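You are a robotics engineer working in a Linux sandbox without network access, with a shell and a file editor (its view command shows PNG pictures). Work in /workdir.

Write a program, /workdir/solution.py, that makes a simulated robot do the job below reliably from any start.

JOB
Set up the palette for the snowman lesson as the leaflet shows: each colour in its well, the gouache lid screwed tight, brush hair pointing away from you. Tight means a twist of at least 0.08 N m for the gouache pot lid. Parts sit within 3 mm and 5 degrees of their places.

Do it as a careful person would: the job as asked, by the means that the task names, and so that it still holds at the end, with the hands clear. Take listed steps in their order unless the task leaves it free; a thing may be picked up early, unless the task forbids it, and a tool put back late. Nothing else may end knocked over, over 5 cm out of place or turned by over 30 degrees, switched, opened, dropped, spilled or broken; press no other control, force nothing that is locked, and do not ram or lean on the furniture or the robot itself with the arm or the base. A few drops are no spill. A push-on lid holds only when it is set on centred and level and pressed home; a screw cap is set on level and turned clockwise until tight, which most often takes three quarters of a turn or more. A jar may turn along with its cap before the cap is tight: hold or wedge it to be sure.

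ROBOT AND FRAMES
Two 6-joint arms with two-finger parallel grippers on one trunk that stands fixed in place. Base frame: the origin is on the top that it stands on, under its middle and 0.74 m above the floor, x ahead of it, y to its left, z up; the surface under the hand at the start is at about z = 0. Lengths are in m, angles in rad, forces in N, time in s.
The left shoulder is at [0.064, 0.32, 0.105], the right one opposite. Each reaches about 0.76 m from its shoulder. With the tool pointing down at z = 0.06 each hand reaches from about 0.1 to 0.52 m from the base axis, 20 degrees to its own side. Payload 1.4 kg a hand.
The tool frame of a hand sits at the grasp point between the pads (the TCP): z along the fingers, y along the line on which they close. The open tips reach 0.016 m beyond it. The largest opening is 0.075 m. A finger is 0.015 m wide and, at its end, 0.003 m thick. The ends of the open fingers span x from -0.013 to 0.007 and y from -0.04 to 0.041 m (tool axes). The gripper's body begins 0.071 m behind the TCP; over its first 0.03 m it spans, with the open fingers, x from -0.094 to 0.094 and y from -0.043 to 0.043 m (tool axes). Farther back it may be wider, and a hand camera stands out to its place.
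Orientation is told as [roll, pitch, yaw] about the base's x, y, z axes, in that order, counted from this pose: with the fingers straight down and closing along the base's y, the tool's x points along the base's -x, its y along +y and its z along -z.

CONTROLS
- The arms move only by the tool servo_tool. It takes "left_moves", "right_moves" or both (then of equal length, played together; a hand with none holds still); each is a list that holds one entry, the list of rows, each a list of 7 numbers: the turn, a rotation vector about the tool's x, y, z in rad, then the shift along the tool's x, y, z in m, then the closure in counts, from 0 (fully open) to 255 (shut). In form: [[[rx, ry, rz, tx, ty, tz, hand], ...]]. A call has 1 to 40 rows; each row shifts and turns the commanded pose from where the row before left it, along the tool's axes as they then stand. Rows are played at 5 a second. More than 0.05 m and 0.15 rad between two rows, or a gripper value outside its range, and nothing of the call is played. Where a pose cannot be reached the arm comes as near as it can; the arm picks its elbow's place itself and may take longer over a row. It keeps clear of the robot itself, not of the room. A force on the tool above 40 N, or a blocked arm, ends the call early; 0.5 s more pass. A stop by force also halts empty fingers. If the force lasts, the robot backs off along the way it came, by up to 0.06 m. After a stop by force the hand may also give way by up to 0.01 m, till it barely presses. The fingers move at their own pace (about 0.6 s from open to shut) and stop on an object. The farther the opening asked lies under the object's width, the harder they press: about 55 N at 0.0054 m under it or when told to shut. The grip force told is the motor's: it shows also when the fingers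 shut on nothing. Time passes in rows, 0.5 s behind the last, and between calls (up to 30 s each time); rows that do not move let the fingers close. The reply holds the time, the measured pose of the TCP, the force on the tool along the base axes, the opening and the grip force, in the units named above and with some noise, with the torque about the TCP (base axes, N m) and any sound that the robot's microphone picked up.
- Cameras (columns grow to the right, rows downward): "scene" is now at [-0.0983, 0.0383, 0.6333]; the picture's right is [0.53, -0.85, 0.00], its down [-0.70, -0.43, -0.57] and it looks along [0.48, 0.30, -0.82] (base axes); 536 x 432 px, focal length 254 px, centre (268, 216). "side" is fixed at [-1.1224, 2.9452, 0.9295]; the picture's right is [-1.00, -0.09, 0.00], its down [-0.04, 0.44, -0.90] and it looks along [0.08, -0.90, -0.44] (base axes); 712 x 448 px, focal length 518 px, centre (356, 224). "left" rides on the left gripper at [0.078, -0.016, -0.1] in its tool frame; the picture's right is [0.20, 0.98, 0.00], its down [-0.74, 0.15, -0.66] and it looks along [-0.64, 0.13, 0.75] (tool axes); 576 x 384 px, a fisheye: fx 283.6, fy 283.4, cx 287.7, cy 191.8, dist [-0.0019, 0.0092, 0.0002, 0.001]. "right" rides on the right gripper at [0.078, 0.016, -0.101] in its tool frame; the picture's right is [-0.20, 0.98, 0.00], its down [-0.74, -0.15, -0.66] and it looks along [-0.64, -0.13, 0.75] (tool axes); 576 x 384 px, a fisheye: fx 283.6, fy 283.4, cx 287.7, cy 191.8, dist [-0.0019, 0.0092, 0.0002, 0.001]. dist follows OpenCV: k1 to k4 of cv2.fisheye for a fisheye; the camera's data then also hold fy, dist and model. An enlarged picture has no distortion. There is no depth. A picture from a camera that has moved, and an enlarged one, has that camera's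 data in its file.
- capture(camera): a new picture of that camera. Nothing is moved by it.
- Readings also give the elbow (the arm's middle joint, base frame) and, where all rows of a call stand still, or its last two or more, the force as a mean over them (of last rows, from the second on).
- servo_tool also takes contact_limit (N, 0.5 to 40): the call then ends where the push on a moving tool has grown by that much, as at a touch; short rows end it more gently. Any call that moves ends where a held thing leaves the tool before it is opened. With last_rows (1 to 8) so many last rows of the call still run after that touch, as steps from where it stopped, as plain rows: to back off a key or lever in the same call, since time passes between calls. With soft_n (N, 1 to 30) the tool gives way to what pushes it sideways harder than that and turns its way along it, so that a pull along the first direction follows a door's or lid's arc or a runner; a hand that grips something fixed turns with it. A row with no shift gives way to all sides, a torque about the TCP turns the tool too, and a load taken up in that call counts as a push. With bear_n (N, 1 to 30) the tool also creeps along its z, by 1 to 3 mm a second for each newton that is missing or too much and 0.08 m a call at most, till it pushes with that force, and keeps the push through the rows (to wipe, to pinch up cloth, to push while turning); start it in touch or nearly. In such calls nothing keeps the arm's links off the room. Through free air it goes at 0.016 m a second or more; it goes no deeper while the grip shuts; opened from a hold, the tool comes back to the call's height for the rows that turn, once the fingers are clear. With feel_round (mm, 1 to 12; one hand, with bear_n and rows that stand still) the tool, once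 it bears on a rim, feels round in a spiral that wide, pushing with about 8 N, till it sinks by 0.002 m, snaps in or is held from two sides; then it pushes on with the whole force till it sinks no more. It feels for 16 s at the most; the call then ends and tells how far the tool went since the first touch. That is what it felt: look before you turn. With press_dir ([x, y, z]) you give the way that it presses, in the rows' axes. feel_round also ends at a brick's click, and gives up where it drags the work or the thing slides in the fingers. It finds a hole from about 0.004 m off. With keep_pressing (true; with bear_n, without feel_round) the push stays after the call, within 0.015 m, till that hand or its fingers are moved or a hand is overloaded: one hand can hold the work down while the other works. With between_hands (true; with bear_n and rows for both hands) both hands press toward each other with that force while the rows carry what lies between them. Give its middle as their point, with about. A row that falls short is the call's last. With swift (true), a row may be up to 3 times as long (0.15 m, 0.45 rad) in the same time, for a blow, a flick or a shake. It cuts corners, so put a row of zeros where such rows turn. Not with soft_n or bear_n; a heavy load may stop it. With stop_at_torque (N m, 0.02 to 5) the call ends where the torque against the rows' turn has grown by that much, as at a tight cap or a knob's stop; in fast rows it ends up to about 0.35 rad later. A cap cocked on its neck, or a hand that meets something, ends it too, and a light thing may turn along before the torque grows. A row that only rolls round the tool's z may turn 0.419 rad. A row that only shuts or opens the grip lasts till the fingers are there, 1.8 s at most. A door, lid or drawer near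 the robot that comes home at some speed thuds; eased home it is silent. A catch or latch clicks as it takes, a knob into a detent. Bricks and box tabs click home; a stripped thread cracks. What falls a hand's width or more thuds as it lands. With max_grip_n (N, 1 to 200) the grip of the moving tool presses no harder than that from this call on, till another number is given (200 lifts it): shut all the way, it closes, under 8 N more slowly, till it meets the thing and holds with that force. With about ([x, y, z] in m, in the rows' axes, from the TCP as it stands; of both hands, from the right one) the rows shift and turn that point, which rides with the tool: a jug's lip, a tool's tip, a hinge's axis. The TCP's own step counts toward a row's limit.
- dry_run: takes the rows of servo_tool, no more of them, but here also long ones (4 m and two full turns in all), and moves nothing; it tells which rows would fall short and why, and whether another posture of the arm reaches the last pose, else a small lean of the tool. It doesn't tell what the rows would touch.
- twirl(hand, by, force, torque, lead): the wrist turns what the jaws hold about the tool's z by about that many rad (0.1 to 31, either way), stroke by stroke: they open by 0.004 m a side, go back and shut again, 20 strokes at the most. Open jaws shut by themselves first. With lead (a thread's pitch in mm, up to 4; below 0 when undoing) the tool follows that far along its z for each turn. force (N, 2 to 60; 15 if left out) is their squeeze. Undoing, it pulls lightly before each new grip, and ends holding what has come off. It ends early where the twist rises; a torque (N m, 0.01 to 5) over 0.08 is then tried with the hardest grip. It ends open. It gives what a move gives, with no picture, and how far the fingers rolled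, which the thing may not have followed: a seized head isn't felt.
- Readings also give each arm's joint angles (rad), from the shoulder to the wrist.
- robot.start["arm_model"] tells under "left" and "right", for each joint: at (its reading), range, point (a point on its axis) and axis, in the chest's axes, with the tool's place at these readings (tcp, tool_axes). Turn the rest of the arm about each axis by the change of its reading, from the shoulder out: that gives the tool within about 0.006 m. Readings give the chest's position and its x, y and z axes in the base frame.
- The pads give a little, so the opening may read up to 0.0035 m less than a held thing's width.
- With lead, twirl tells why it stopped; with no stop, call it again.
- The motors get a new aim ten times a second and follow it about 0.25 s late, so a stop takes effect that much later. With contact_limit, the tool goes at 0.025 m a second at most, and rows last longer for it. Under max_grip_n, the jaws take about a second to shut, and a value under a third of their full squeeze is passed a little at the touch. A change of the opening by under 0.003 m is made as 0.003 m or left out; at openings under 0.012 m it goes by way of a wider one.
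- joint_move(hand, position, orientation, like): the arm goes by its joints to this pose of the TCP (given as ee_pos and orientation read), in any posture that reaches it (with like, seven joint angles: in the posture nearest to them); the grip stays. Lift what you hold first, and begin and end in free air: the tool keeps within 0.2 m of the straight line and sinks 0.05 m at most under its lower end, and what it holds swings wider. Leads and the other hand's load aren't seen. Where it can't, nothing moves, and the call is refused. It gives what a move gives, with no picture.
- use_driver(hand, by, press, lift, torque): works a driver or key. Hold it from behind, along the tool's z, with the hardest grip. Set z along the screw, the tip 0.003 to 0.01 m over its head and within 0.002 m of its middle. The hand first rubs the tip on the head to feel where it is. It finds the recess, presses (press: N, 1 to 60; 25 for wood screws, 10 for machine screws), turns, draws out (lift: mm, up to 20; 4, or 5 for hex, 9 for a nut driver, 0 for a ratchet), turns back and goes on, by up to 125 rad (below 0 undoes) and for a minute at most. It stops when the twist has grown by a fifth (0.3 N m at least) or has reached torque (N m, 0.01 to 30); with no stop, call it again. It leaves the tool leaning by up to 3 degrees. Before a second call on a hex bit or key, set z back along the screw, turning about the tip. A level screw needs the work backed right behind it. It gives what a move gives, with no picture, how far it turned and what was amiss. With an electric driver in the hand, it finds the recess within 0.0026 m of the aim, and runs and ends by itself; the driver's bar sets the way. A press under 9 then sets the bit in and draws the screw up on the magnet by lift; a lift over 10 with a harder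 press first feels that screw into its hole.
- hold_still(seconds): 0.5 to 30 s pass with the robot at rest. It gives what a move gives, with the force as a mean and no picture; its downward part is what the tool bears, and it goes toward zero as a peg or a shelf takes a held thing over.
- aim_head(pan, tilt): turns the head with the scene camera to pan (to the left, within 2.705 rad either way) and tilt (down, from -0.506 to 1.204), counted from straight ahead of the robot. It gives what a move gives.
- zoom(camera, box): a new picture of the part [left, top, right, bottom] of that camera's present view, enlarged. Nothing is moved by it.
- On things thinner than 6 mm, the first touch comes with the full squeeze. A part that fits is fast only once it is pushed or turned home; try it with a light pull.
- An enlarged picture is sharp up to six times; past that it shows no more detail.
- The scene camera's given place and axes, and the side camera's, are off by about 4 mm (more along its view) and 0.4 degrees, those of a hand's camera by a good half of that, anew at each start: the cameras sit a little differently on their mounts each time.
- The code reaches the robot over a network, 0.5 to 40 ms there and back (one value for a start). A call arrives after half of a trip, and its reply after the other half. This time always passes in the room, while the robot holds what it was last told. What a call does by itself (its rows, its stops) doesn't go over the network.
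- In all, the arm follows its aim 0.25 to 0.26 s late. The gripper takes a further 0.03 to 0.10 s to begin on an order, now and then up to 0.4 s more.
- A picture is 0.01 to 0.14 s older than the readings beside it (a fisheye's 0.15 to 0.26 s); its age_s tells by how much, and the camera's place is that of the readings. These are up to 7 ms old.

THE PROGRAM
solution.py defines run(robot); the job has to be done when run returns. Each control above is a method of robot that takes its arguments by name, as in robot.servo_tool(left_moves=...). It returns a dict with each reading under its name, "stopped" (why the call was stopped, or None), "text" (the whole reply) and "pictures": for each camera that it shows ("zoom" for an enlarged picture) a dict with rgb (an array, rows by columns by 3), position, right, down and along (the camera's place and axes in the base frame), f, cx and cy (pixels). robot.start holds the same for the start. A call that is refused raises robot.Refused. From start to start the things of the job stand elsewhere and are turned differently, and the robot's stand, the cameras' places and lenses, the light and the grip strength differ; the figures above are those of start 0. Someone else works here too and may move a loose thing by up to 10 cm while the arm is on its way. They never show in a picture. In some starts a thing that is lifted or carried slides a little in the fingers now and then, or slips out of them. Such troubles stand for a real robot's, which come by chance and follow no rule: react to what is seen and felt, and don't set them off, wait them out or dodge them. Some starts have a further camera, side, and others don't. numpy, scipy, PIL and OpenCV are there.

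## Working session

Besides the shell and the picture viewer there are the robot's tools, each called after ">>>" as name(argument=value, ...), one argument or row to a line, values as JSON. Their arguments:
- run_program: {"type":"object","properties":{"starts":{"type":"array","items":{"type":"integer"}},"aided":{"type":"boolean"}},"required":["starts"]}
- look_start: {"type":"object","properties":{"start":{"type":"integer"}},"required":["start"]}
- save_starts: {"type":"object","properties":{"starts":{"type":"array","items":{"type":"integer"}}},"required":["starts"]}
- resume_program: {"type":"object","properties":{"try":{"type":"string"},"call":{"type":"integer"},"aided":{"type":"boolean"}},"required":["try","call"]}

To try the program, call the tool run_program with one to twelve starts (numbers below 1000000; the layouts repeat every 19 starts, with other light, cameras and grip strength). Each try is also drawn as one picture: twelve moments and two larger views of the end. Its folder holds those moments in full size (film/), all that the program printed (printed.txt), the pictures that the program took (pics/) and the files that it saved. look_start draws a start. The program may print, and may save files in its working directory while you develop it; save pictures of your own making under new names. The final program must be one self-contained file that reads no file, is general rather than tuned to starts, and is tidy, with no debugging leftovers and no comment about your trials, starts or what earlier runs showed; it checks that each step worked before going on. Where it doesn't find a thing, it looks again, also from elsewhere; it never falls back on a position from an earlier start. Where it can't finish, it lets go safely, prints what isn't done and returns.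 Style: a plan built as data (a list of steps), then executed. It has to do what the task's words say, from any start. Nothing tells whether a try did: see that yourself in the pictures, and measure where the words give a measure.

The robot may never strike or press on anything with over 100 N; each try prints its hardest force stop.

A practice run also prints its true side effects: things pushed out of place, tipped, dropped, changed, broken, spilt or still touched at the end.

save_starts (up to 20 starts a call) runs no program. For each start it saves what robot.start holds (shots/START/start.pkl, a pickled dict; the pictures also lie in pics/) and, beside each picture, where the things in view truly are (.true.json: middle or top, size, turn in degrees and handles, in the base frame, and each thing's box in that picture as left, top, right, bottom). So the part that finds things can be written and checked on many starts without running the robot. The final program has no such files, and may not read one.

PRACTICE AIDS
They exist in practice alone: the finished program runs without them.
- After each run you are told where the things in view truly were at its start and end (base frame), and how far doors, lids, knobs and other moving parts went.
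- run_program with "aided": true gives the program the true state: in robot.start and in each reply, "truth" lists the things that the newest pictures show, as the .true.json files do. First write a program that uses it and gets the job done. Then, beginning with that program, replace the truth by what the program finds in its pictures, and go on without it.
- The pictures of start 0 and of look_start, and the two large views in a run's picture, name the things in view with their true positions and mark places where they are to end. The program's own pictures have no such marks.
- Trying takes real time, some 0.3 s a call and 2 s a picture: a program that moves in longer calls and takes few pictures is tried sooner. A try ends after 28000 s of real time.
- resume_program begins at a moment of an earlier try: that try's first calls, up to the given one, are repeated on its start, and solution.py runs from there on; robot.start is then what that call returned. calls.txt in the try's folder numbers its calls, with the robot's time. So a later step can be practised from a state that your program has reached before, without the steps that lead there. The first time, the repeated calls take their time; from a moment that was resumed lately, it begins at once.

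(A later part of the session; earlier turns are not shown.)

```bash
cd /workdir && cat src/c_shapes.py src/d_arm.py
```

```text
# -------------------------------------------------------------------- shapes
# The palette's frame lies in the middle of its top face, x away from the robot.
# A part's frame lies in the middle of its underside.

BOARD_TOP, PALETTE_TOP, WELL_DEPTH, POST_TOP = 0.009, 0.023, 0.008, 0.023
PALETTE_HALF = np.array([0.1, 0.195])
PAN_WELLS = ([(x, 0.085) for x in (0.072, 0.024, -0.024, -0.072)]
             + [(x, y) for x in (0.072, -0.072) for y in (0.030, -0.014, -0.058, -0.102)])
DISH_WELL, POT_WELL, DIPPER_WELL = (0, -0.036), (-0.055, -0.157), (0.050, -0.157)
SIDES = (X, Y, -X, -Y)

PALETTE_EDGES = np.concatenate(
    [rectangle(NOWHERE, PALETTE_HALF[0] * X, PALETTE_HALF[1] * Y, 1, step=5 * MM),
     rectangle(np.r_[DISH_WELL, 0], 0.0288 * X, 0.0758 * Y, -1, corner=2 * MM, step=4 * MM),
     rectangle(np.r_[POT_WELL, 0], 0.0188 * X, 0.0188 * Y, -1, corner=2 * MM, step=3 * MM),
     circle(np.r_[DIPPER_WELL, 0], 0.0258, -1, count=48)]
    + [rectangle(np.r_[well, 0], 0.0178 * X, 0.0178 * Y, -1, corner=2 * MM, step=3.5 * MM) for well in PAN_WELLS])


def palette_edges(eye):
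    return PALETTE_EDGES


def near_sides(eye, half):
    return tuple(bool(eye @ side > abs(side[:2]) @ half) for side in SIDES)


def along(side, offset, height, length, dark, face=NOWHERE):
    """A level edge on one side of a box."""
    middle, run = offset * side + height * Z, length * np.cross(Z, side)
    return line(middle - run, middle + run, dark, face)


def label(side, offset, half_width, bottom, top):
    return rectangle(offset * side + (bottom + top) / 2 * Z, half_width * np.cross(Z, side), (top - bottom) / 2 * Z,
                     -1, side, 1 * MM)


@functools.lru_cache(None)
def pan_aspect(nears, open_side, underside):
    parts = []
    for side, near in zip(SIDES, nears):
        if near:
            parts.append(label(side, 0.017, 0.0135, 0.0081, 0.0199))
        if near != underside:
            parts.append(along(side, 0.0161, 0, 0.013, side, side * near))
        if open_side and near:
            parts.append(along(side, 0.0157, 0.022, 0.013, -side))
        elif open_side:
            parts += [along(side, 0.0158, 0.0211, 0.013, -side), along(side, 0.0169, 0.022, 0.013, side)]
        elif near:
            parts.append(along(side, 0.0169, 0.022, 0.013, side))
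    return np.concatenate(parts)


def pan_edges(eye):
    return pan_aspect(near_sides(eye, (0.016, 0.016)), bool(eye[2] - 0.022 > 0.15 * norm(eye)), bool(eye[2] < 0))


@functools.lru_cache(None)
def pot_aspect(nears):
    return np.concatenate([circle(0.0455 * Z, 0.0139, 0)]
                          + [label(side, 0.018, 0.0158, 0.002, 0.0252) if near else along(side, 0.0179, 0.0305, 0.015, side)
                             for side, near in zip(SIDES, nears)])


def pot_edges(eye):
    edges = np.concatenate([pot_aspect(near_sides(eye, (0.018, 0.018))), cylinder_sides(eye, 0.014, 0.036, 0.045, 0)[36:]])
    sight = eye - edges[:, 0]
    nearest = np.clip(-(edges[:, 0, :2] * sight[:, :2]).sum(1) / (sight[:, :2] ** 2).sum(1), 0, 1)
    passing = edges[:, 0] + nearest[:, None] * sight
    behind_neck = (norm(passing[:, :2], axis=1) < 0.0145) & (passing[:, 2] < 0.052) & (edges[:, 0, 2] < 0.032)
    return edges[~behind_neck]


def lid_edges(eye):
    top, face = circle(LID_HEIGHT * Z, LID_RADIUS, -1, count=48), circle(LID_HEIGHT * Z, LID_RADIUS - 0.5 * MM, 0)
    towards = unit(eye * [1, 1, 0])
    return np.concatenate([cylinder_sides(eye, LID_RADIUS, 0, LID_HEIGHT, -1), top[top[:, 0] @ towards < 0.002],
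                           face[face[:, 0] @ towards > 0.004]])


def dipper_edges(eye):
    return np.concatenate([circle(0.046 * Z, 0.0219, -1, count=48), circle(0.046 * Z, 0.025, 0, count=48),
                           cylinder_sides(eye, 0.0249, 0, 0.044, 0)])


@functools.lru_cache(None)
def dish_aspect(nears):
    parts = []
    for side, near, (offset, length) in zip(SIDES, nears, ((0.0748, 0.022), (0.028, 0.068)) * 2):
        parts += [along(side, offset, 0.021, length, side),
                  along(side, offset - 0.0025, 0.021, length, -side * (not near))]
        if near:
            parts.append(along(side, offset - 0.0014, 0, length, side, side))
    return np.concatenate(parts)


def dish_edges(eye):
    return dish_aspect(near_sides(eye, (0.075, 0.028)))


@functools.lru_cache(None)
def wash_brush_aspect(nears):
    end = 0.001 if nears[2] else 0.0085
    parts = [line([-0.0996, -0.005, end], [-0.0996, 0.005, end], step=1.2 * MM)]
    parts += [line([x, -0.013, 0.009], [x, 0.013, 0.009], dark) for x, dark in ((0.0603, NOWHERE), (0.0703, -X))]
    for side, near in ((1, nears[1]), (-1, nears[3])):
        corners = np.array([[-0.097, 0.007], [0.006, 0.007], [0.036, 0.015], [0.06, 0.015]]) * [1, side]
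        corners = np.c_[corners, [0.0005 if near else 0.0085] * 4]
        parts += [line(start, end, step=3 * MM) for start, end in zip(corners, corners[1:])]
    return np.concatenate(parts)


def wash_brush_edges(eye):
    return wash_brush_aspect(near_sides(eye, (0.1, 0.007)))


def round_brush_edges(eye):
    towards = unit((eye - 0.006 * Z) * [0, 1, 1])
    across = np.cross(X, towards)
    parts = []
    for side in (across, -across):
        for start, end in (((-0.095, 0.0031), (-0.074, 0.006)), ((-0.074, 0.006), (0.04, 0.006)),
                           ((0.07, 0.0055), (0.081, 0.0056)), ((0.085, 0.0048), (0.095, 0.0008))):
            parts.append(line(*(x * X + 0.006 * Z + radius * side for x, radius in (start, end)), step=3 * MM))
    for x, radius, dark in ((-0.095, 0.0031, NOWHERE), (0.04, 0.006, -X), (0.0685, 0.0052, X)):
        middle = x * X + 0.006 * Z + 0.9 * radius * towards * (-1 if x < 0 and eye[0] < x else 1)
        parts.append(line(middle - 0.6 * radius * across, middle + 0.6 * radius * across, dark, step=0.8 * MM))
    return np.concatenate(parts)


# half: half length and half width. rounding: the corners' radius. period: the least turn after which it looks the
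# same (0: any). pinch: where the pads take it. width: what lies between them. swatch: points that show its colour.
Kind = namedtuple("Kind", "edges half height rounding period pinch width swatch")
LID_RADIUS, LID_HEIGHT = 0.0172, 0.0135
SPOTS = grid(*[np.linspace(-0.009, 0.009, 5)] * 2, (0,))
PAN = Kind(pan_edges, (0.017, 0.017), 0.022, 0.003, np.pi / 2, 0.0185 * Z, 0.034, SPOTS + 0.02 * Z)
POT = Kind(pot_edges, (0.018, 0.018), 0.046, 0.003, np.pi / 2, 0.024 * Z, 0.036, 0.8 * SPOTS + 0.046 * Z)
LID = Kind(lid_edges, (LID_RADIUS,) * 2, LID_HEIGHT, LID_RADIUS, 0, 0.011 * Z, 2 * LID_RADIUS, SPOTS + LID_HEIGHT * Z)
DIPPER = Kind(dipper_edges, (0.025, 0.025), 0.046, 0.025, 0, 0.036 * Z, 0.05, SPOTS + 0.046 * Z)
DISH = Kind(dish_edges, (0.075, 0.028), 0.021, 0.006, np.pi, 0.0185 * Z, 0.056, SPOTS + [-0.028, 0, 0.003])
WASH_BRUSH = Kind(wash_brush_edges, (0.1, 0.015), 0.009, 0.005, 2 * np.pi, np.array([-0.033, 0, 0.0075]), 0.014,
                  SPOTS * [4, 0.3, 0] + 0.009 * Z)
ROUND_BRUSH = Kind(round_brush_edges, (0.096, 0.006), 0.012, 0.005, 2 * np.pi, np.array([-0.033, 0, 0.0085]), 0.012,
                   SPOTS * [4, 0.2, 0] + [-0.02, 0, 0.006])


def middle_of(kind, frame):
    return apply(frame, kind.height / 2 * Z)


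# ---------------------------------------------------------------------- arms

JOINTS = [0, 1, 3, 4, 5, 6]
WIDEST = 0.075
FINGER_OUTLINE = MM * np.array([[-42.3, 0, -36], [-6.6, 0, 14.9], [6.5, 0, 14.8], [6.5, 2.6, 14.8],
                                [8.1, 6.4, -14.2], [8.3, 19, -45]])
FINGER_SECTIONS = MM * np.array([[15, -7, 7, 2.6], [-14, -27, 8, 6.4], [-45, -49, 9, 19], [-62, -88, 10, 24]])
ARM_DOUBT = np.r_[DEG * np.array([0.7, 0.7, 0.7, 2, 2, 3.5]), 8 * MM, 8 * MM, 2 * MM]


def finger_edges(opening):
    parts = []
    for side in (1, -1):
        corners = (FINGER_OUTLINE + opening / 2 * Y) * [1, side, 1]
        darks = (side * Y, side * Y - 0.3 * Z, -Z, -side * Y, -side * Y)
        for start, end, dark, step in zip(corners, corners[1:], darks, (2.5, 1.2, 1, 2, 2)):
            parts.append(line(start, end, dark, step=step * MM))
    edges = np.concatenate(parts)
    return lambda eye: edges


def finger_points(opening, side):
    """Points on one finger; a section gives its level, its back, its front and its thickness."""
    levels = MM * np.array([15, 10, 5, 0, -7, -14, -25, -35, -45, -62])
    back, front, thick = (np.interp(-levels, -FINGER_SECTIONS[:, 0], FINGER_SECTIONS[:, k]) for k in (1, 2, 3))
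    return np.array([[x, side * (opening / 2 + y), level] for level, start, end, outer in zip(levels, back, front, thick)
                     for x in np.linspace(start, end, 4) for y in (0, outer)])


HAND_BODY = np.concatenate([grid(np.linspace(-0.094, 0.008, 5), (-0.044, 0, 0.044), (-0.071, -0.1, -0.13)),
                            grid((0.04, 0.065, 0.094), (-0.032, 0, 0.032), (-0.088, -0.13)),
                            grid((0.112,), (-0.032, 0, 0.032), (-0.105, -0.13))])


class Chain:
    """Forward and inverse kinematics of one arm."""

    def __init__(self, start, side):
        model = start["arm_model"][side]
        chest = pose(start["chest position"], rigid(start["chest axes"]))
        self.rest, self.limits = np.array(model["at"])[JOINTS], np.array(model["range"])[JOINTS]
        self.points = apply(chest, np.array(model["point"])[JOINTS])
        self.axes = unit(np.array(model["axis"])[JOINTS] @ chest[:3, :3].T)
        self.tool = chest @ pose(model["tcp"], rigid(model["tool_axes"]))
        self.base = self.points[0] * [1, 1, 0]
        self.heading = np.arctan2(-self.axes[1, 0], self.axes[1, 1])
        outward = rot(self.heading * Z) @ X
        wrist = self.points[5] + self.axes[5] * ((self.points[4] - self.points[5]) @ self.axes[5])
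        planar = [complex(point[2], (point - self.base) @ outward) for point in (*self.points[1:4], wrist)]
        self.shoulder, self.links = planar[0], np.diff(planar)
        self.wrist = apply(inv(self.tool), wrist)
        self.signs = np.sign([self.axes[0, 2], 1, 1, 1, self.axes[4] @ outward, self.axes[5] @ self.tool[:3, 2]])
        self.wrist_rest = self.wrist_angles(self.tool, self.heading)

    @staticmethod
    def wrist_angles(frame, heading):
        across, closing, along = (rot(-heading * Z) @ frame[:3, :3]).T
        pitch = np.arctan2(along[0], along[2])
        hinge = np.array([np.cos(pitch), 0, -np.sin(pitch)])
        return np.array([pitch, np.arcsin(np.clip(along[1], -1, 1)), np.arctan2(-hinge @ closing, hinge @ across)])

    def motions(self, joints):
        """How each link has moved from its rest pose."""
        turns = [rot(axis * change) for axis, change in zip(self.axes, joints - self.rest)]
        return list(itertools.accumulate((pose(point - turn @ point, turn) for point, turn in zip(self.points, turns)),
                                         np.matmul))

    def forward(self, joints):
        return self.motions(joints)[-1] @ self.tool

    def skeleton(self, joints):
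        """Shoulder, elbow, end of the forearm and wrist."""
        motions = self.motions(joints)
        return np.array([apply(motions[k], self.points[k]) for k in (1, 2, 3)]
                        + [apply(motions[-1] @ self.tool, self.wrist)])

    def inverse(self, frame):
        wrist = apply(frame, self.wrist) - self.base
        heading = np.arctan2(wrist[1], wrist[0])
        angles = self.wrist_angles(frame, heading)
        span = complex(wrist[2], norm(wrist[:2])) - abs(self.links[2]) * np.exp(1j * angles[0]) - self.shoulder
        upper, lower = np.abs(self.links[:2])
        cosine = (abs(span) ** 2 - upper ** 2 - lower ** 2) / (2 * upper * lower)
        if abs(cosine) > 1:
            return None
        bend = np.arccos(cosine)
        rise = np.angle(span) - np.arctan2(lower * np.sin(bend), upper + lower * cosine)
        angles -= self.wrist_rest
        pitches = [0, rise - np.angle(self.links[0]), rise + bend - np.angle(self.links[1]), angles[0]]
        joints = self.rest + self.signs * np.r_[heading - self.heading, np.diff(pitches), angles[1:]]
        middle = self.limits.mean(1)
        return middle + wrap(joints - middle)


class Arm:
    """One arm with its camera. It takes and gives true poses; the readings' errors are learned on the way."""

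    def __init__(self, robot, side):
        self.robot, self.side = robot, side
        self.sign = 1 if side == "left" else -1
        self.chain = Chain(robot.start, side)
        self.errors = np.zeros(9)
        self.sightings = []
        self.closure = 0
        self.load = None
        self.hold = None
        self.note(robot.start)
        self.aim = self.reading
        self.lens = View(robot.start["pictures"][side])
        self.stated_mount = inv(self.reading) @ self.lens.frame
        self.mount_error = np.eye(4)
        self.white = None

    def note(self, reply):
        turn = Rotation.from_euler("xyz", reply[self.side + "_orientation"]).as_matrix()
        self.reading = pose(reply[self.side + "_ee_pos"], turn @ FINGERS_DOWN)
        self.opening = reply[self.side + "_width"]
        self.reply = reply
        self.joints = self.chain.inverse(self.reading)
        if self.joints is None:
            self.joints = np.array(reply[self.side + "_joint angles"])[JOINTS]

    def forward(self, joints, errors=None):
        errors = self.errors if errors is None else errors
        return pose(errors[6:]) @ self.chain.forward(joints + errors[:6])

    @property
    def tool(self):
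        return self.forward(self.joints)

    def solve(self, frame, margin=0.04):
        """The joint readings at which the tool truly has this pose, or None."""
        joints = self.chain.inverse(pose(-self.errors[6:]) @ frame)
        if joints is None:
            return None
        joints = joints - self.errors[:6]
        low, high = self.chain.limits.T
        inside = (joints > low + margin) & (joints < high - margin)
        return joints if inside.all() and joints[2] > 6 * margin else None

    def learn(self, seen, covariance, palette):
        """Fits the joints' offsets and the base's shift to all poses in which the hand has seen the palette."""
        lever = np.zeros((6, 6))
        lever[:3, :3] = lever[3:, 3:] = seen[:3, :3]
        lever[:3, 3:] = np.cross(seen[:3, 3], seen[:3, :3].T).T
        doubt = lever @ covariance @ lever.T + np.diag(np.repeat([1 * MM, 0.3 * DEG], 3) ** 2)
        self.sightings.append((self.joints, palette @ inv(seen), np.linalg.cholesky(inv(doubt)).T))

        def misses(errors):
            return np.concatenate([errors / ARM_DOUBT] + [weight @ untwist(inv(self.forward(joints, errors)) @ tool)
                                                          for joints, tool, weight in self.sightings])

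        self.errors = least_squares(misses, self.errors, x_scale=ARM_DOUBT, loss="soft_l1", f_scale=2, max_nfev=8).x

    def rows(self, path):
        aims = [self.aim] + [self.chain.forward(joints) for joints in path]
        steps = [untwist(inv(first) @ second) for first, second in zip(aims, aims[1:])]
        return [[*map(float, step[3:]), *map(float, step[:3]), self.closure] for step in steps]

    def play(self, rows, **options):
        """Plays rows; gives why they ended early, or None."""
        for first in range(0, len(rows), 40):
            batch = rows[first:first + 40]
            self.note(self.robot.servo_tool(**{self.side + "_moves": [batch]}, **options))
            reason = self.reply["stopped"] or ("out of reach" if "out of reach" in self.reply["text"] else None)
            if reason:
                self.aim = self.reading
                return reason
            for row in batch:
                self.aim = self.aim @ twist(np.r_[row[3:6], row[:3]])
        return None

    def still(self, count):
        return [[0] * 6 + [self.closure]] * count

    def paced(self, path, speed):
        """Cuts a path of joint angles into rows that speed up and slow down gently."""
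        start = self.chain.inverse(self.aim)
        path = np.array([self.joints if start is None else start] + list(path))
        frames = [self.chain.forward(joints) for joints in path]
        lengths = [max(shift / 0.042, turn / 0.125, np.abs(change).max() / 0.2) + 1e-6
                   for (shift, turn), change in zip(map(gap, frames, frames[1:]), np.diff(path, axis=0))]
        marks = np.r_[0, np.cumsum(lengths)] / speed
        for count in itertools.count(1):
            pace = np.minimum(0.4 * np.minimum(np.arange(count), np.arange(count)[::-1]) + 0.4, 1)
            if pace.sum() >= marks[-1]:
                stops = np.cumsum(pace) * marks[-1] / pace.sum()
                return self.rows(np.stack([np.interp(stops, marks, column) for column in path.T], 1))

    def follow(self, path, speed=1.0, **options):
        reason = self.play(self.paced(path, speed) + self.still(1), **options)
        if not options:
            self.aim = between(self.aim, self.reading, 0.4)
        return reason

    def straight(self, *frames, start=None):
        """Joint angles along straight lines through these poses, or None."""
        path = []
        for first, second in zip((self.tool if start is None else start,) + frames, frames):
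            shift, turn = gap(first, second)
            count = 1 + int(max(shift / 0.012, turn / 0.08))
            path += [self.solve(between(first, second, (k + 1) / count), 0.005) for k in range(count)]
        return None if any(joints is None for joints in path) else path

    def slide(self, *frames, speed=0.5, **options):
        path = self.straight(*frames)
        if path is None:
            raise Trouble("the %s arm does not reach there" % self.side)
        return self.follow(path, speed, **options)

    def nudge(self, frame, rows=1, **options):
        """Moves the command by just what the tool lacks to this pose, which also takes out friction's lag."""
        step = untwist(inv(self.tool) @ frame)
        joints = self.solve(frame, 0.0)
        if joints is not None:
            step = untwist(inv(self.reading) @ self.chain.forward(joints))
        rows = max(rows, 1 + int(max(norm(step[:3]) / 0.02, norm(step[3:]) / 0.1)))
        row = [*map(float, step[3:] / rows), *map(float, step[:3] / rows), self.closure]
        reason = self.play([row] * rows + self.still(1), **options)
        self.aim = self.reading
        return reason

    def open_to(self, opening):
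        self.closure = int(round(255 * np.clip(1 - opening / WIDEST, 0, 1)))

    def body(self, joints, opening):
        """Points on the fingers, the hand and the arm, each with the room that it needs."""
        tool = self.forward(joints)
        bones = self.chain.skeleton(joints + self.errors[:6]) + self.errors[6:]
        fingers = np.concatenate([finger_points(opening, side) for side in (1, -1)])
        links = np.concatenate([np.linspace(bones[1], bones[2], 7), np.linspace(bones[2], bones[3], 3)])
        points = np.concatenate([apply(tool, fingers), apply(tool, HAND_BODY), links])
        room = np.r_[np.interp(-fingers[:, 2], (0, 0.06), (0, 0.004)), [0.008] * len(HAND_BODY), [0.055] * len(links)]
        return points, room

    def balls(self):
        """The arm as it stands, roughly, as centres and radii."""
        bones = self.chain.skeleton(self.joints)
        chain = np.concatenate([[self.chain.base + 0.04 * Z], np.linspace(bones[0], bones[1], 7),
                                np.linspace(bones[1], bones[2], 7)[1:], bones[3:]])
        hand = apply(self.tool, [[-0.044, 0, -0.1], [-0.044, 0, -0.06], [0, 0, -0.015], [0.08, 0, -0.11]])
        return list(zip([*chain, *hand], [0.035] * 7 + [0.05] * 8 + [0.06, 0.07, 0.04, 0.035]))

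    def mounted(self, picture):
        view = View(picture)
        view.frame = self.tool @ self.mount_error @ inv(self.reading) @ view.frame
        view.white = self.white
        return view

    def look(self, target=None, radius=None):
        """A picture in which the hand itself counts as not seen."""
        view = self.picture(target, radius)
        for side in (1, -1):
            view.hide(apply(self.tool, finger_points(self.opening, side)))
        view.hide(apply(self.tool, grid((-0.094, 0.012), (-0.06, 0.06), (-0.062, -0.08))))
        return view

    def picture(self, target=None, radius=None):
        """A picture from the hand's camera; enlarged round the target, if there is one."""
        if target is not None:
            self.lens.frame = self.tool @ self.mount_error @ self.stated_mount
            return self.mounted(self.robot.zoom(camera=self.side, box=self.lens.box(target, radius, 1))["pictures"]["zoom"])
        return self.mounted(self.robot.capture(camera=self.side)["pictures"][self.side])

    def find_fingers(self):
        """Finds how the camera sits on its mount from where it sees the open fingers."""
        views, model = [self.picture(), self.picture(self.tool[:3, 3], 0.055)], finger_edges(self.opening)
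        doubt = [3 * MM] * 3 + [0.25 * DEG] * 3
        starts = [refine(views[:1], model, self.tool @ pose(shift * self.stated_mount[:3, 2]), self.tool, doubt,
                         (12, 8, 5, 3, 2)) for shift in (-4 * MM, 0, 4 * MM)]
        fit = refine(views, model, max(starts, key=lambda fit: fit.score).frame, self.tool, doubt, (4, 3, 2, 2))
        if fit.score > 0.5:
            self.mount_error = inv(fit.frame) @ self.tool @ self.mount_error
        return fit.score > 0.5
```

```bash
cd /workdir && cat src/e_desk.py src/f_finding.py src/g_motion.py
```

```text
# ------------------------------------------------------------------ the desk

Solid = namedtuple("Solid", "frame half rounding")
BOARD_HALF = np.array([0.17, 0.45])
CUBE = grid(*[(-1, 1)] * 3)


def block(low, high, rounding=0.0):
    return Solid(pose(np.add(low, high) / 2), np.subtract(high, low) / 2, rounding)


def moved(frame, solid):
    return solid._replace(frame=frame @ solid.frame)


def post(centre, radius, height):
    return moved(pose(centre), block((-radius, -radius, 0), (radius, radius, height), radius))


PALETTE_SOLIDS = [block((*-PALETTE_HALF, -0.014), (*PALETTE_HALF, 0)),
                  *(block((x - 0.004, 0.119, 0), (x + 0.004, 0.191, POST_TOP)) for x in (-0.055, 0.051))]
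FURNITURE = [
    block((-1, -1, -0.1), (1, 1, -PALETTE_TOP)),  # desk
    block((*-BOARD_HALF, -0.05), (*BOARD_HALF, BOARD_TOP - PALETTE_TOP)),  # board
    *(block((x - 0.004, -0.432, -0.02), (x + 0.004, -0.336, 0.01)) for x in (-0.055, 0.051)),  # brush rests
    moved(pose((0.188, 0, -PALETTE_TOP), rot(24 * DEG * Y)), block((0, -0.215, 0), (0.03, 0.215, 0.31))),  # leaflet
    block((-0.07, 0.5, -0.05), (0.19, 0.7, 0.04), 0.06),  # rag
    block((0.39, -1, -0.1), (0.6, 1, 1)),  # walls
    block((-1.2, -1, -0.1), (1, -0.72, 1))]
MAST = [post(NOWHERE, 0.052, 0.012), post(NOWHERE, 0.042, 0.04), post(NOWHERE, 0.027, 0.7)]
ARM_BASE = [block((-0.037, -0.102, 0), (0.037, 0.102, 0.008)), post(NOWHERE, 0.045, 0.14)]


class Obstacles:
    def __init__(self, solids):
        inverses = np.array([inv(solid.frame) for solid in solids])
        self.turns, self.shifts = inverses[:, :3, :3].transpose(0, 2, 1), inverses[:, None, :3, 3]
        self.rounding = np.array([solid.rounding for solid in solids])[:, None]
        self.core = np.array([solid.half - solid.rounding * (X + Y) for solid in solids])[:, None]

    def distances(self, points):
        """From each solid to each point; below zero inside."""
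        x, y, z = np.moveaxis(np.abs(points @ self.turns + self.shifts) - self.core, 2, 0)
        side = np.hypot(np.maximum(x, 0), np.maximum(y, 0)) + np.minimum(np.maximum(x, y), 0) - self.rounding
        return np.hypot(np.maximum(side, 0), np.maximum(z, 0)) + np.minimum(np.maximum(side, z), 0)

    def clearance(self, points, room=0.0):
        return (self.distances(points) - room).min()


class Thing:
    """A part of the job. home is its place in the palette's frame, frame its last known pose."""

    def __init__(self, name, kind, colour, place, yaw=0.0):
        self.name, self.kind, self.colour = name, kind, np.array(colour) / 100
        self.home = pose(place, rot(yaw * Z))
        self.frame = None
        self.placed = False
        self.refuted = []
        length, width = kind.half
        self.shape = block((-length, -width, 0), (length, width, kind.height), kind.rounding)
        rim = grid(np.linspace(-length, length, 3 + int(length / 0.015)), (-width, 0, width), (0, kind.height))
        core = np.array([length - kind.rounding, width - kind.rounding, 1])
        self.skin = np.clip(rim, -core, core) + kind.rounding * unit(rim - np.clip(rim, -core, core))

    @property
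    def middle(self):
        return middle_of(self.kind, self.frame)

    @property
    def hull(self):
        return apply(self.frame, self.skin)

    def solid(self):
        return moved(self.frame, self.shape)


class Desk:
    """What is known of the workplace. The furniture is told from where the palette first stood."""

    def __init__(self, palette, things, arms):
        self.origin = self.palette = palette
        self.things, self.arms = things, arms

    def ground(self, point):
        """The height of what a thing would stand on at this point."""
        for frame, half, height in ((self.palette, PALETTE_HALF, PALETTE_TOP), (self.origin, BOARD_HALF, BOARD_TOP)):
            if (np.abs((point - frame[:3, 3]) @ frame[:3, :2]) < half).all():
                return height
        return 0.0

    def covers(self, point, margin=0.0):
        """Whether a loose thing could lie at this point."""
        x, y, _ = apply(inv(self.origin), point)
        back = 0.185 if abs(y) < 0.21 - margin else 0.3
        return -0.46 - margin < x < back + margin and -0.6 - margin < y < 0.62 + margin

    def lying(self, *but):
        held = [arm.load for arm in self.arms]
        return [thing for thing in self.things if thing.frame is not None and thing not in held and thing not in but]

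    def obstacles(self, arm, *but, other_arm=True):
        robot = list(MAST)
        for each in self.arms:
            robot += [moved(pose(each.chain.base), solid) for solid in ARM_BASE]
            if other_arm and each is not arm:
                robot += [post(point - radius * Z, radius, 2 * radius) for point, radius in each.balls()[2:]]
        return Obstacles([moved(self.origin, solid) for solid in FURNITURE]
                         + [moved(self.palette, solid) for solid in PALETTE_SOLIDS]
                         + [moved(pose(arm.errors[6:]), solid) for solid in robot]
                         + [thing.solid() for thing in self.lying(*but)])

    def hulls(self, view, before=None):
        """The hulls of all known things, or of those that may hide this one in the picture."""
        known = [thing for thing in self.things if thing.frame is not None and thing is not before]
        if before is not None:
            reach = norm(before.middle - view.frame[:3, 3])
            known = [thing for thing in known if norm(thing.middle - view.frame[:3, 3]) < reach]
        return [thing.hull for thing in known]

    def hide_robot(self, view):
        balls = [ball for arm in self.arms for ball in arm.balls()]
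        balls += [(np.array([-0.2 * height, 0, height]), 0.03) for height in np.arange(0.03, 0.5, 0.03)]
        for point, radius in balls:
            if apply(inv(view.frame), point)[2] > 2 * radius:
                view.hide(point + radius * unit(grid(*[(-1, 0, 1)] * 3)))


# ------------------------------------------------------------ finding things

Sighting = namedtuple("Sighting", "kind frame score colour")
LEVEL, TIPPED, FALLEN = (0,), (0, 12 * DEG, 24 * DEG), (45 * DEG, 65 * DEG, 90 * DEG, np.pi)
LOOSE = [0.03, 0.03, 0.005, 0.15, 0.15, 0.3]
CLOSE_UP = (10, 7, 5, 3, 2, 2)
SURE, LIKELY = 0.78, 0.58


def is_long(kind):
    return kind.half[0] > 0.05


def stances(kind, tilts):
    """Rotations to try: level, or tipped by these angles over one of its edges."""
    step = min(10 * DEG, 0.009 / kind.half[0]) if kind.period else 30 * DEG
    turns = []
    for tilt in LEVEL if is_long(kind) else tilts:
        span = kind.period if tilt % np.pi == 0 else 2 * np.pi
        turns += [rot(yaw * Z) @ rot(tilt * X) for yaw in np.linspace(0, span, max(1, round(span / step)), False)]
    return turns


def resting(desk, kind, point, turn):
    """The pose with this rotation in which a thing would rest over this point."""
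    corners = (CUBE * [*kind.half, kind.height / 2]) @ turn.T
    lowest = corners[corners[:, 2] < corners[:, 2].min() + 1 * MM].mean(0)
    middle = np.r_[point[:2], desk.ground(point + lowest) - lowest[2]]
    return pose(middle - turn[:, 2] * kind.height / 2, turn)


def aligned(kind, frame, like):
    """Of the poses in which the thing looks the same, the one nearest to another."""
    yaw = yaw_of(inv(frame) @ like)
    return frame @ turned((round(yaw / kind.period) * kind.period if kind.period else yaw) * Z)


def above(model, level):
    """A model without the edges that are sunk in a well."""
    def edges(eye):
        samples = model(eye)
        return samples[samples[:, 0, 2] > level]
    return edges


def best_fit(fits, frame):
    return max(fits, key=lambda fit: fit.score * min(1, fit.seen + 0.4), default=Fit(frame, 0.0, 0.0, None))


def pinpoint(view, model, guesses, radius, reaches=(5, 4, 3, 2, 2), spread=LOOSE):
    """The best fit near these guesses."""
    matches = scan(view, model, guesses, radius)[:5]
    return best_fit([refine([view], model, frame, frame, spread, reaches) for _, frame in matches], guesses[0])


def locate(desk, view, kind, point, radius, reaches=(5, 4, 3, 2, 2)):
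    """The best fit near this point, in whatever stance."""
    fits = []
    for tilts in (TIPPED, FALLEN)[:1 if is_long(kind) else 2]:
        if not fits or fits[0].score < SURE:
            guesses = [resting(desk, kind, point, turn) for turn in stances(kind, tilts)]
            fits.append(pinpoint(view, kind.edges, guesses, radius, reaches))
    return best_fit(fits, None)


def find_palette(view, guesses, radius):
    return pinpoint(view, palette_edges, guesses, radius, (8, 5, 4, 3, 2, 2), [0.03, 0.03, 0.008, 0.05, 0.05, 0.1])


def white_of(view, palette):
    """The palette's colour in this picture."""
    pixels = view.project(apply(palette, grid(np.linspace(-0.04, 0.04, 9), (0.056, 0.112, -0.122), (0,))))
    return np.percentile(sample(view.image, pixels[None])[0], 60, axis=0)


def colour_of(view, kind, frame):
    """The thing's colour, where it has no glare."""
    spots = kind.swatch
    if kind is PAN and unit(view.frame[:3, 3] - frame[:3, 3]) @ frame[:3, 2] < 0.35:
        side = max(SIDES, key=lambda side: (view.frame[:3, 3] - frame[:3, 3]) @ frame[:3, :3] @ side)
        spots = 0.017 * side + SPOTS[:, :1] * np.cross(Z, side) + (0.014 + 0.3 * SPOTS[:, 1:2]) * Z
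    colours = sample(view.image, view.project(apply(frame, spots))[None])[0]
    return np.median(colours[np.argsort(colours.min(1))[:len(colours) // 2]], 0) / view.white


def mismatch(thing, colour):
    """How unlike the thing's colour this one is, allowing for shade; about 1 is the limit."""
    ratio = np.log((colour + 0.12) / (thing.colour + 0.12))
    return np.hypot(norm(ratio - ratio.mean()) / 0.4, ratio.mean() / (0.5 if thing.kind is PAN else 0.65))


def sweep(desk, views, kind, tilts):
    """All that looks like this kind of thing in these pictures."""
    turns, matches = stances(kind, tilts), []
    for view in views:
        pitch = 0.13 * view.focal[0]
        cells = grid(*(np.arange(size % pitch / 2, size, pitch) for size in view.size))
        for point in view.on_level(cells, 0.02):
            if desk.covers(point, 0.05) and view.scale(point) > 600:
                guesses = [resting(desk, kind, point, turn) for turn in turns]
                matches += [(score, middle_of(kind, frame), view)
                            for score, frame in scan(view, kind.edges, guesses, 0.6 * pitch / view.scale(point), 3)[:40]
                            if score > 0.62]
    spots, sightings = [thing.middle for thing in desk.things if thing.placed], []
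    for _, point, view in sorted(matches, key=lambda match: -match[0]):
        if len(sightings) < (24 if kind is PAN else 16) and desk.covers(point) and all(
                norm((point - spot)[:2]) > 0.02 for spot in spots):
            spots.append(point)
            fit = locate(desk, view, kind, point, 0.016)
            for frame in [fit.frame] + [fit.frame @ turned(np.pi * Z)] * (kind is DISH):
                sightings.append(Sighting(kind, frame, fit.score * min(1, fit.seen + 0.4), colour_of(view, kind, frame)))
    return sightings


def claim(desk, sightings):
    """Gives the loose things the sightings that suit them best."""
    loose = [thing for thing in desk.things if not thing.placed]

    def cost(thing, sighting):
        if thing.kind is not sighting.kind or sighting.score < LIKELY or mismatch(thing, sighting.colour) > 1.2:
            return 0.0
        if any(norm(middle_of(thing.kind, sighting.frame) - spot) < 0.015 for spot in thing.refuted):
            return 0.0
        return mismatch(thing, sighting.colour) - 4 * sighting.score

    kept, taken = [], [thing.middle for thing in desk.things if thing.placed]
    for sighting in sorted(sightings, key=lambda sighting: -sighting.score):
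        middle = middle_of(sighting.kind, sighting.frame)
        if any(cost(thing, sighting) for thing in loose) and all(norm(middle - spot) > 0.022 for spot in taken):
            kept.append(sighting)
            taken.append(middle)
    costs = np.array([[cost(thing, sighting) for sighting in kept] for thing in loose]).reshape(len(loose), len(kept))
    for row, column in zip(*linear_sum_assignment(costs)):
        if costs[row, column] < 0:
            loose[row].frame = kept[column].frame


# ------------------------------------------------------------ motion planning

def polar(arm, heading, radius, height, lean):
    """A tool pose told from the arm's base; the heading counts outward, away from the other arm."""
    turn = rot(arm.sign * heading * Z)
    return pose(arm.chain.base + radius * turn @ X + height * Z, turn @ rot(-lean * Y) @ FINGERS_DOWN)


def room_at(arm, joints, opening, obstacles, loaded=False):
    points, room = arm.body(joints, opening)
    if loaded:
        skin = apply(arm.forward(joints) @ arm.hold, arm.load.skin)
        points, room = np.concatenate([points, skin]), np.r_[room, np.zeros(len(skin))]
    return obstacles.clearance(points, room)


def route(desk, arm, goal):
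    """A low, free path of joint angles to the goal, or None."""
    obstacles = desk.obstacles(arm)
    opening = max(arm.opening, WIDEST * (1 - arm.closure / 255))

    def room(joints):
        return room_at(arm, joints, opening, obstacles, arm.load is not None)

    first, last = arm.tool, arm.forward(goal)
    needed = min(0.009, room(arm.joints) - 1 * MM, room(goal) - 1 * MM)
    shares = np.linspace(0, 1, 5 + int(np.abs((goal - arm.joints) * [30, 20, 20, 12, 12, 9]).max()))[1:-1]
    plain = [arm.joints + share * (goal - arm.joints) for share in shares]

    def detour(lift, retreat, lead):
        for share in shares:
            bump = min(1, share / lead, (1 - share) / lead)
            progress = share if lead > 0.2 else np.clip((share - lead) / (1 - 2 * lead), 0, 1)
            frame = arm.forward(arm.joints + progress * (goal - arm.joints))
            frame[:3, 3] -= bump * retreat * unit((frame[:3, 3] - arm.chain.base) * [1, 1, 0])
            frame[2, 3] = first[2, 3] + progress * (last[2, 3] - first[2, 3]) + bump * lift
            yield arm.solve(frame, 0.005)

    ways = sorted(itertools.product((0, 0.015, 0.035, 0.06), (0, 0.03, 0.08, 0.16, -0.06, -0.13), (0.25, 0.15)),
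                  key=lambda way: 2 * way[0] + abs(way[1]) - way[2] / 10)
    for candidate in itertools.chain([detour(*ways[0]), plain], itertools.starmap(detour, ways[1:])):
        path = [arm.joints]
        for joints in candidate:
            if joints is None or np.abs(joints - path[-1]).max() > 0.8 or room(joints) < needed:
                break
            path.append(joints)
        else:
            return path[1:] + [goal]
    return None
```

```bash
cd /workdir && cat src/h_grasps.py
```

```text
# ------------------------------------------------------------- grasp planning

PAD = 0.008
CARRY = 0.055
STAGING_COST = 0.8
SKEWS = [turned(skew) for skew in DEG * grid((-24, -12, 0, 12, 24), (0,), (-26, -13, 0, 13, 26)) if skew.any()]
Access = namedtuple("Access", "cost frame tool opening")
Transfer = namedtuple("Transfer", "cost arm grip pick put home")


def grips_of(kind):
    """Tool poses in the thing's frame: each way to close on it, at each lean about that line."""
    count = {0: 12, np.pi / 2: 4}.get(kind.period, 2)
    grips = []
    for yaw, lean in grid(np.arange(count) * 2 * np.pi / count, np.arange(-180, 180, 10) * DEG):
        turn = rot(yaw * Z) @ rot(-lean * Y) @ FINGERS_DOWN
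        point = kind.pinch + 0.007 * (np.cos(lean) + abs(np.sin(lean)) - 1) * Z
        if abs(lean) > 45 * DEG:
            point = 0.5 * (kind.pinch + kind.height / 2 * Z) - 0.002 * turn[:, 2]
        grips.append(pose(point - PAD * turn[:, 2], turn))
    return grips


def hover_of(tool, thing, frame):
    """The pose, back along the fingers, from which the hand looks at the thing."""
    level = max(CARRY + 0.007, apply(frame, thing.skin)[:, 2].max() + 0.012) + 0.016
    return tool @ pose(-np.clip((level - tool[2, 3]) / -tool[2, 2], 0.03, 0.065) * Z)


def lifted_of(tool, thing, frame):
    """The pose in which the thing is carried off, or brought in."""
    height = max(CARRY - apply(frame, thing.skin)[:, 2].min(), 0.03)
    return pose(height * (Z - 0.6 * tool[:3, 2] * [1, 1, 0])) @ tool


def access(arm, obstacles, thing, frame, grip, gaps, skew=None):
    """How well the arm gets at the thing in this pose with this grip, its pads one of these gaps off; or None.

    With a skew the pads come askew to the thing and straighten it as they close."""
    tool, width, cost = frame @ grip, thing.kind.width, 0.0
    if skew is not None:
        tool = tool @ pose(PAD * Z) @ skew @ pose(-PAD * Z)
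        across = apply(inv(tool) @ frame, thing.skin)[:, 1]
        tool, width = tool @ pose((across.min() + across.max()) / 2 * Y), np.ptp(across)
        cost = 0.4 + 2 * norm(rotvec(skew))
    slant = np.arccos(np.clip(-tool[2, 2], -1, 1))
    if slant > 52 * DEG or width + 2 * min(gaps) > WIDEST:
        return None
    hover, postures = hover_of(tool, thing, frame), []
    for step in (tool, between(tool, hover, 0.35), hover, lifted_of(tool, thing, frame)):
        postures.append(arm.solve(step))
        if postures[-1] is None:
            return None
    room, opening = max((min(side, *(room_at(arm, joints, width + 2 * side, obstacles) + 1 * MM
                                     for joints in postures[:2])), width + 2 * side) for side in gaps)
    if room < 2 * MM or min(room_at(arm, joints, opening, obstacles) for joints in postures[2:]) < 2 * MM:
        return None
    slack = np.abs(np.array(postures)[..., None] - arm.chain.limits).min()
    cost += 0.5 * slant + 2 * slant ** 2 + 0.4 * max(0, 1 - slack / 0.25) + max(0, 1 - room / min(max(gaps), 5 * MM))
    return Access(cost, frame, tool, min(opening, WIDEST))


def cheapest(options):
    return min(filter(None, options), key=lambda option: option.cost, default=None)


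class Planner:
    """Works out by which arm and grip, and by way of which resting place, a thing gets home."""
    PICK_GAPS, PUT_GAPS = (3.5 * MM, 8 * MM), (2.5 * MM,)

    def __init__(self, desk, thing):
        self.desk, self.thing = desk, thing
        self.grips = grips_of(thing.kind)
        self.keys = list(itertools.product(desk.arms, range(len(self.grips))))
        self.obstacles = {arm: desk.obstacles(arm, thing, other_arm=False) for arm in desk.arms}
        count = {0: 12, np.pi / 2: 4}.get(thing.kind.period, 1)
        self.homes = [desk.palette @ thing.home @ turned(k * 2 * np.pi / count * Z) for k in range(count)]

    def accesses(self, keys, frames, gaps, skews=(None,)):
        """The best access, over these poses and skews, for each arm and grip."""
        found = {(arm, index): cheapest(access(arm, self.obstacles[arm], self.thing, frame, self.grips[index], gaps, skew)
                                        for frame in frames for skew in skews) for arm, index in keys}
        return {key: value for key, value in found.items() if value}

    def picks(self):
        picks = self.accesses(self.keys, [self.thing.frame], self.PICK_GAPS)
        if not is_long(self.thing.kind) and min((pick.cost for pick in picks.values()), default=9) > 1.5:
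            others = [key for key in self.keys if key not in picks]
            picks.update(self.accesses(others, [self.thing.frame], self.PICK_GAPS, SKEWS))
        return picks

    def seats(self, keys):
        """A screw lid has to be held square to the wrist's axis."""
        square = [key for key in keys if self.thing.kind is not LID or self.grips[key[1]][2, 2] < -0.999]
        return self.accesses(square, self.homes, self.PUT_GAPS)

    def join(self, picks, puts, home):
        return cheapest(Transfer(picks[key].cost + puts[key].cost * (2 if home else 0.3), key[0], self.grips[key[1]],
                                 picks[key], puts[key], home) for key in picks if key in puts)

    def spots(self, turns):
        """Free, level resting poses, those first that both hands get at well."""
        desk, kind = self.desk, self.thing.kind
        obstacles = self.obstacles[desk.arms[0]]
        points = apply(desk.origin, grid(np.arange(-0.24, 0.15, 0.03), np.arange(-0.42, 0.43, 0.03), (0,)))
        reaches = np.array([norm((points - arm.chain.base)[:, :2], axis=1) for arm in desk.arms])
        for point in points[np.argsort(np.abs(reaches - 0.33).max(0))]:
            frames = []
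            for turn in turns:
                frame = resting(desk, kind, point, turn)
                skin = apply(frame, self.thing.skin)
                grounds = {desk.ground(spot) for spot in skin + 0.008 * unit(skin - middle_of(kind, frame))}
                if len(grounds) > 1 or PALETTE_TOP in grounds or obstacles.distances(skin)[2:].min() < 0.02:
                    continue
                frames.append(frame)
            if frames:
                yield frames

    def staged(self, picks, seats, tilts):
        """The best first transfer of those that rest the thing at one of these tilts for a second one."""
        kind, best = self.thing.kind, None
        span = kind.period if tilts == LEVEL else 2 * np.pi
        turns = [rot(yaw * Z) @ rot(tilt * X) for tilt in tilts for yaw in np.arange(0, span + 1e-6, 30 * DEG)[:-1 if span else 1]]
        for number, frames in enumerate(self.spots(turns)):
            for frame in frames:
                count = {0: 12, np.pi / 2: 4}.get(kind.period, 1) if tilts == LEVEL else 1
                alike = [frame @ turned(k * 2 * np.pi / count * Z) for k in range(count)]
                first = self.join(picks, self.accesses(picks, alike, self.PUT_GAPS), False)
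                second = first and self.onward(frame, seats)
                if second:
                    best = cheapest([best, first._replace(cost=first.cost + second.cost + STAGING_COST)])
            if number > 30 or best and number > 1:
                break
        return best

    def onward(self, frame, seats):
        """How the thing would go on from a resting pose: home, or else on to its feet."""
        if tilt_of(frame) < 5 * DEG:
            return self.join(self.accesses(seats, [frame], self.PICK_GAPS), seats, True)
        picks = self.accesses(self.keys, [frame], self.PICK_GAPS)
        upright = [resting(self.desk, self.thing.kind, frame[:3, 3], rot(yaw * Z)) for yaw in np.arange(0, 360, 45) * DEG]
        return self.join(picks, self.accesses(picks, upright, self.PUT_GAPS), False)

    def renewed(self, transfer):
        """The same transfer for the thing's newest pose, if it is still about as good."""
        for skews in ([None], SKEWS):
            pick = cheapest(access(transfer.arm, self.obstacles[transfer.arm], self.thing, self.thing.frame,
                                   transfer.grip, self.PICK_GAPS, skew) for skew in skews)
            if pick and pick.cost < transfer.pick.cost + 0.5:
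                return transfer._replace(pick=pick)
        return None

    def next_transfer(self, homeward=True):
        picks, seats = self.picks(), self.seats(self.keys)
        direct = self.join(picks, seats, True) if homeward else None
        if not picks or direct and direct.cost < cheapest(picks.values()).cost + STAGING_COST + 0.1:
            return direct
        picks = dict(sorted(picks.items(), key=lambda item: item[1].cost)[:12])
        seats = dict(sorted(seats.items(), key=lambda item: item[1].cost)[:16])
        return cheapest([direct, self.staged(picks, seats, LEVEL)]) or self.staged(picks, seats, (np.pi / 2,))
```

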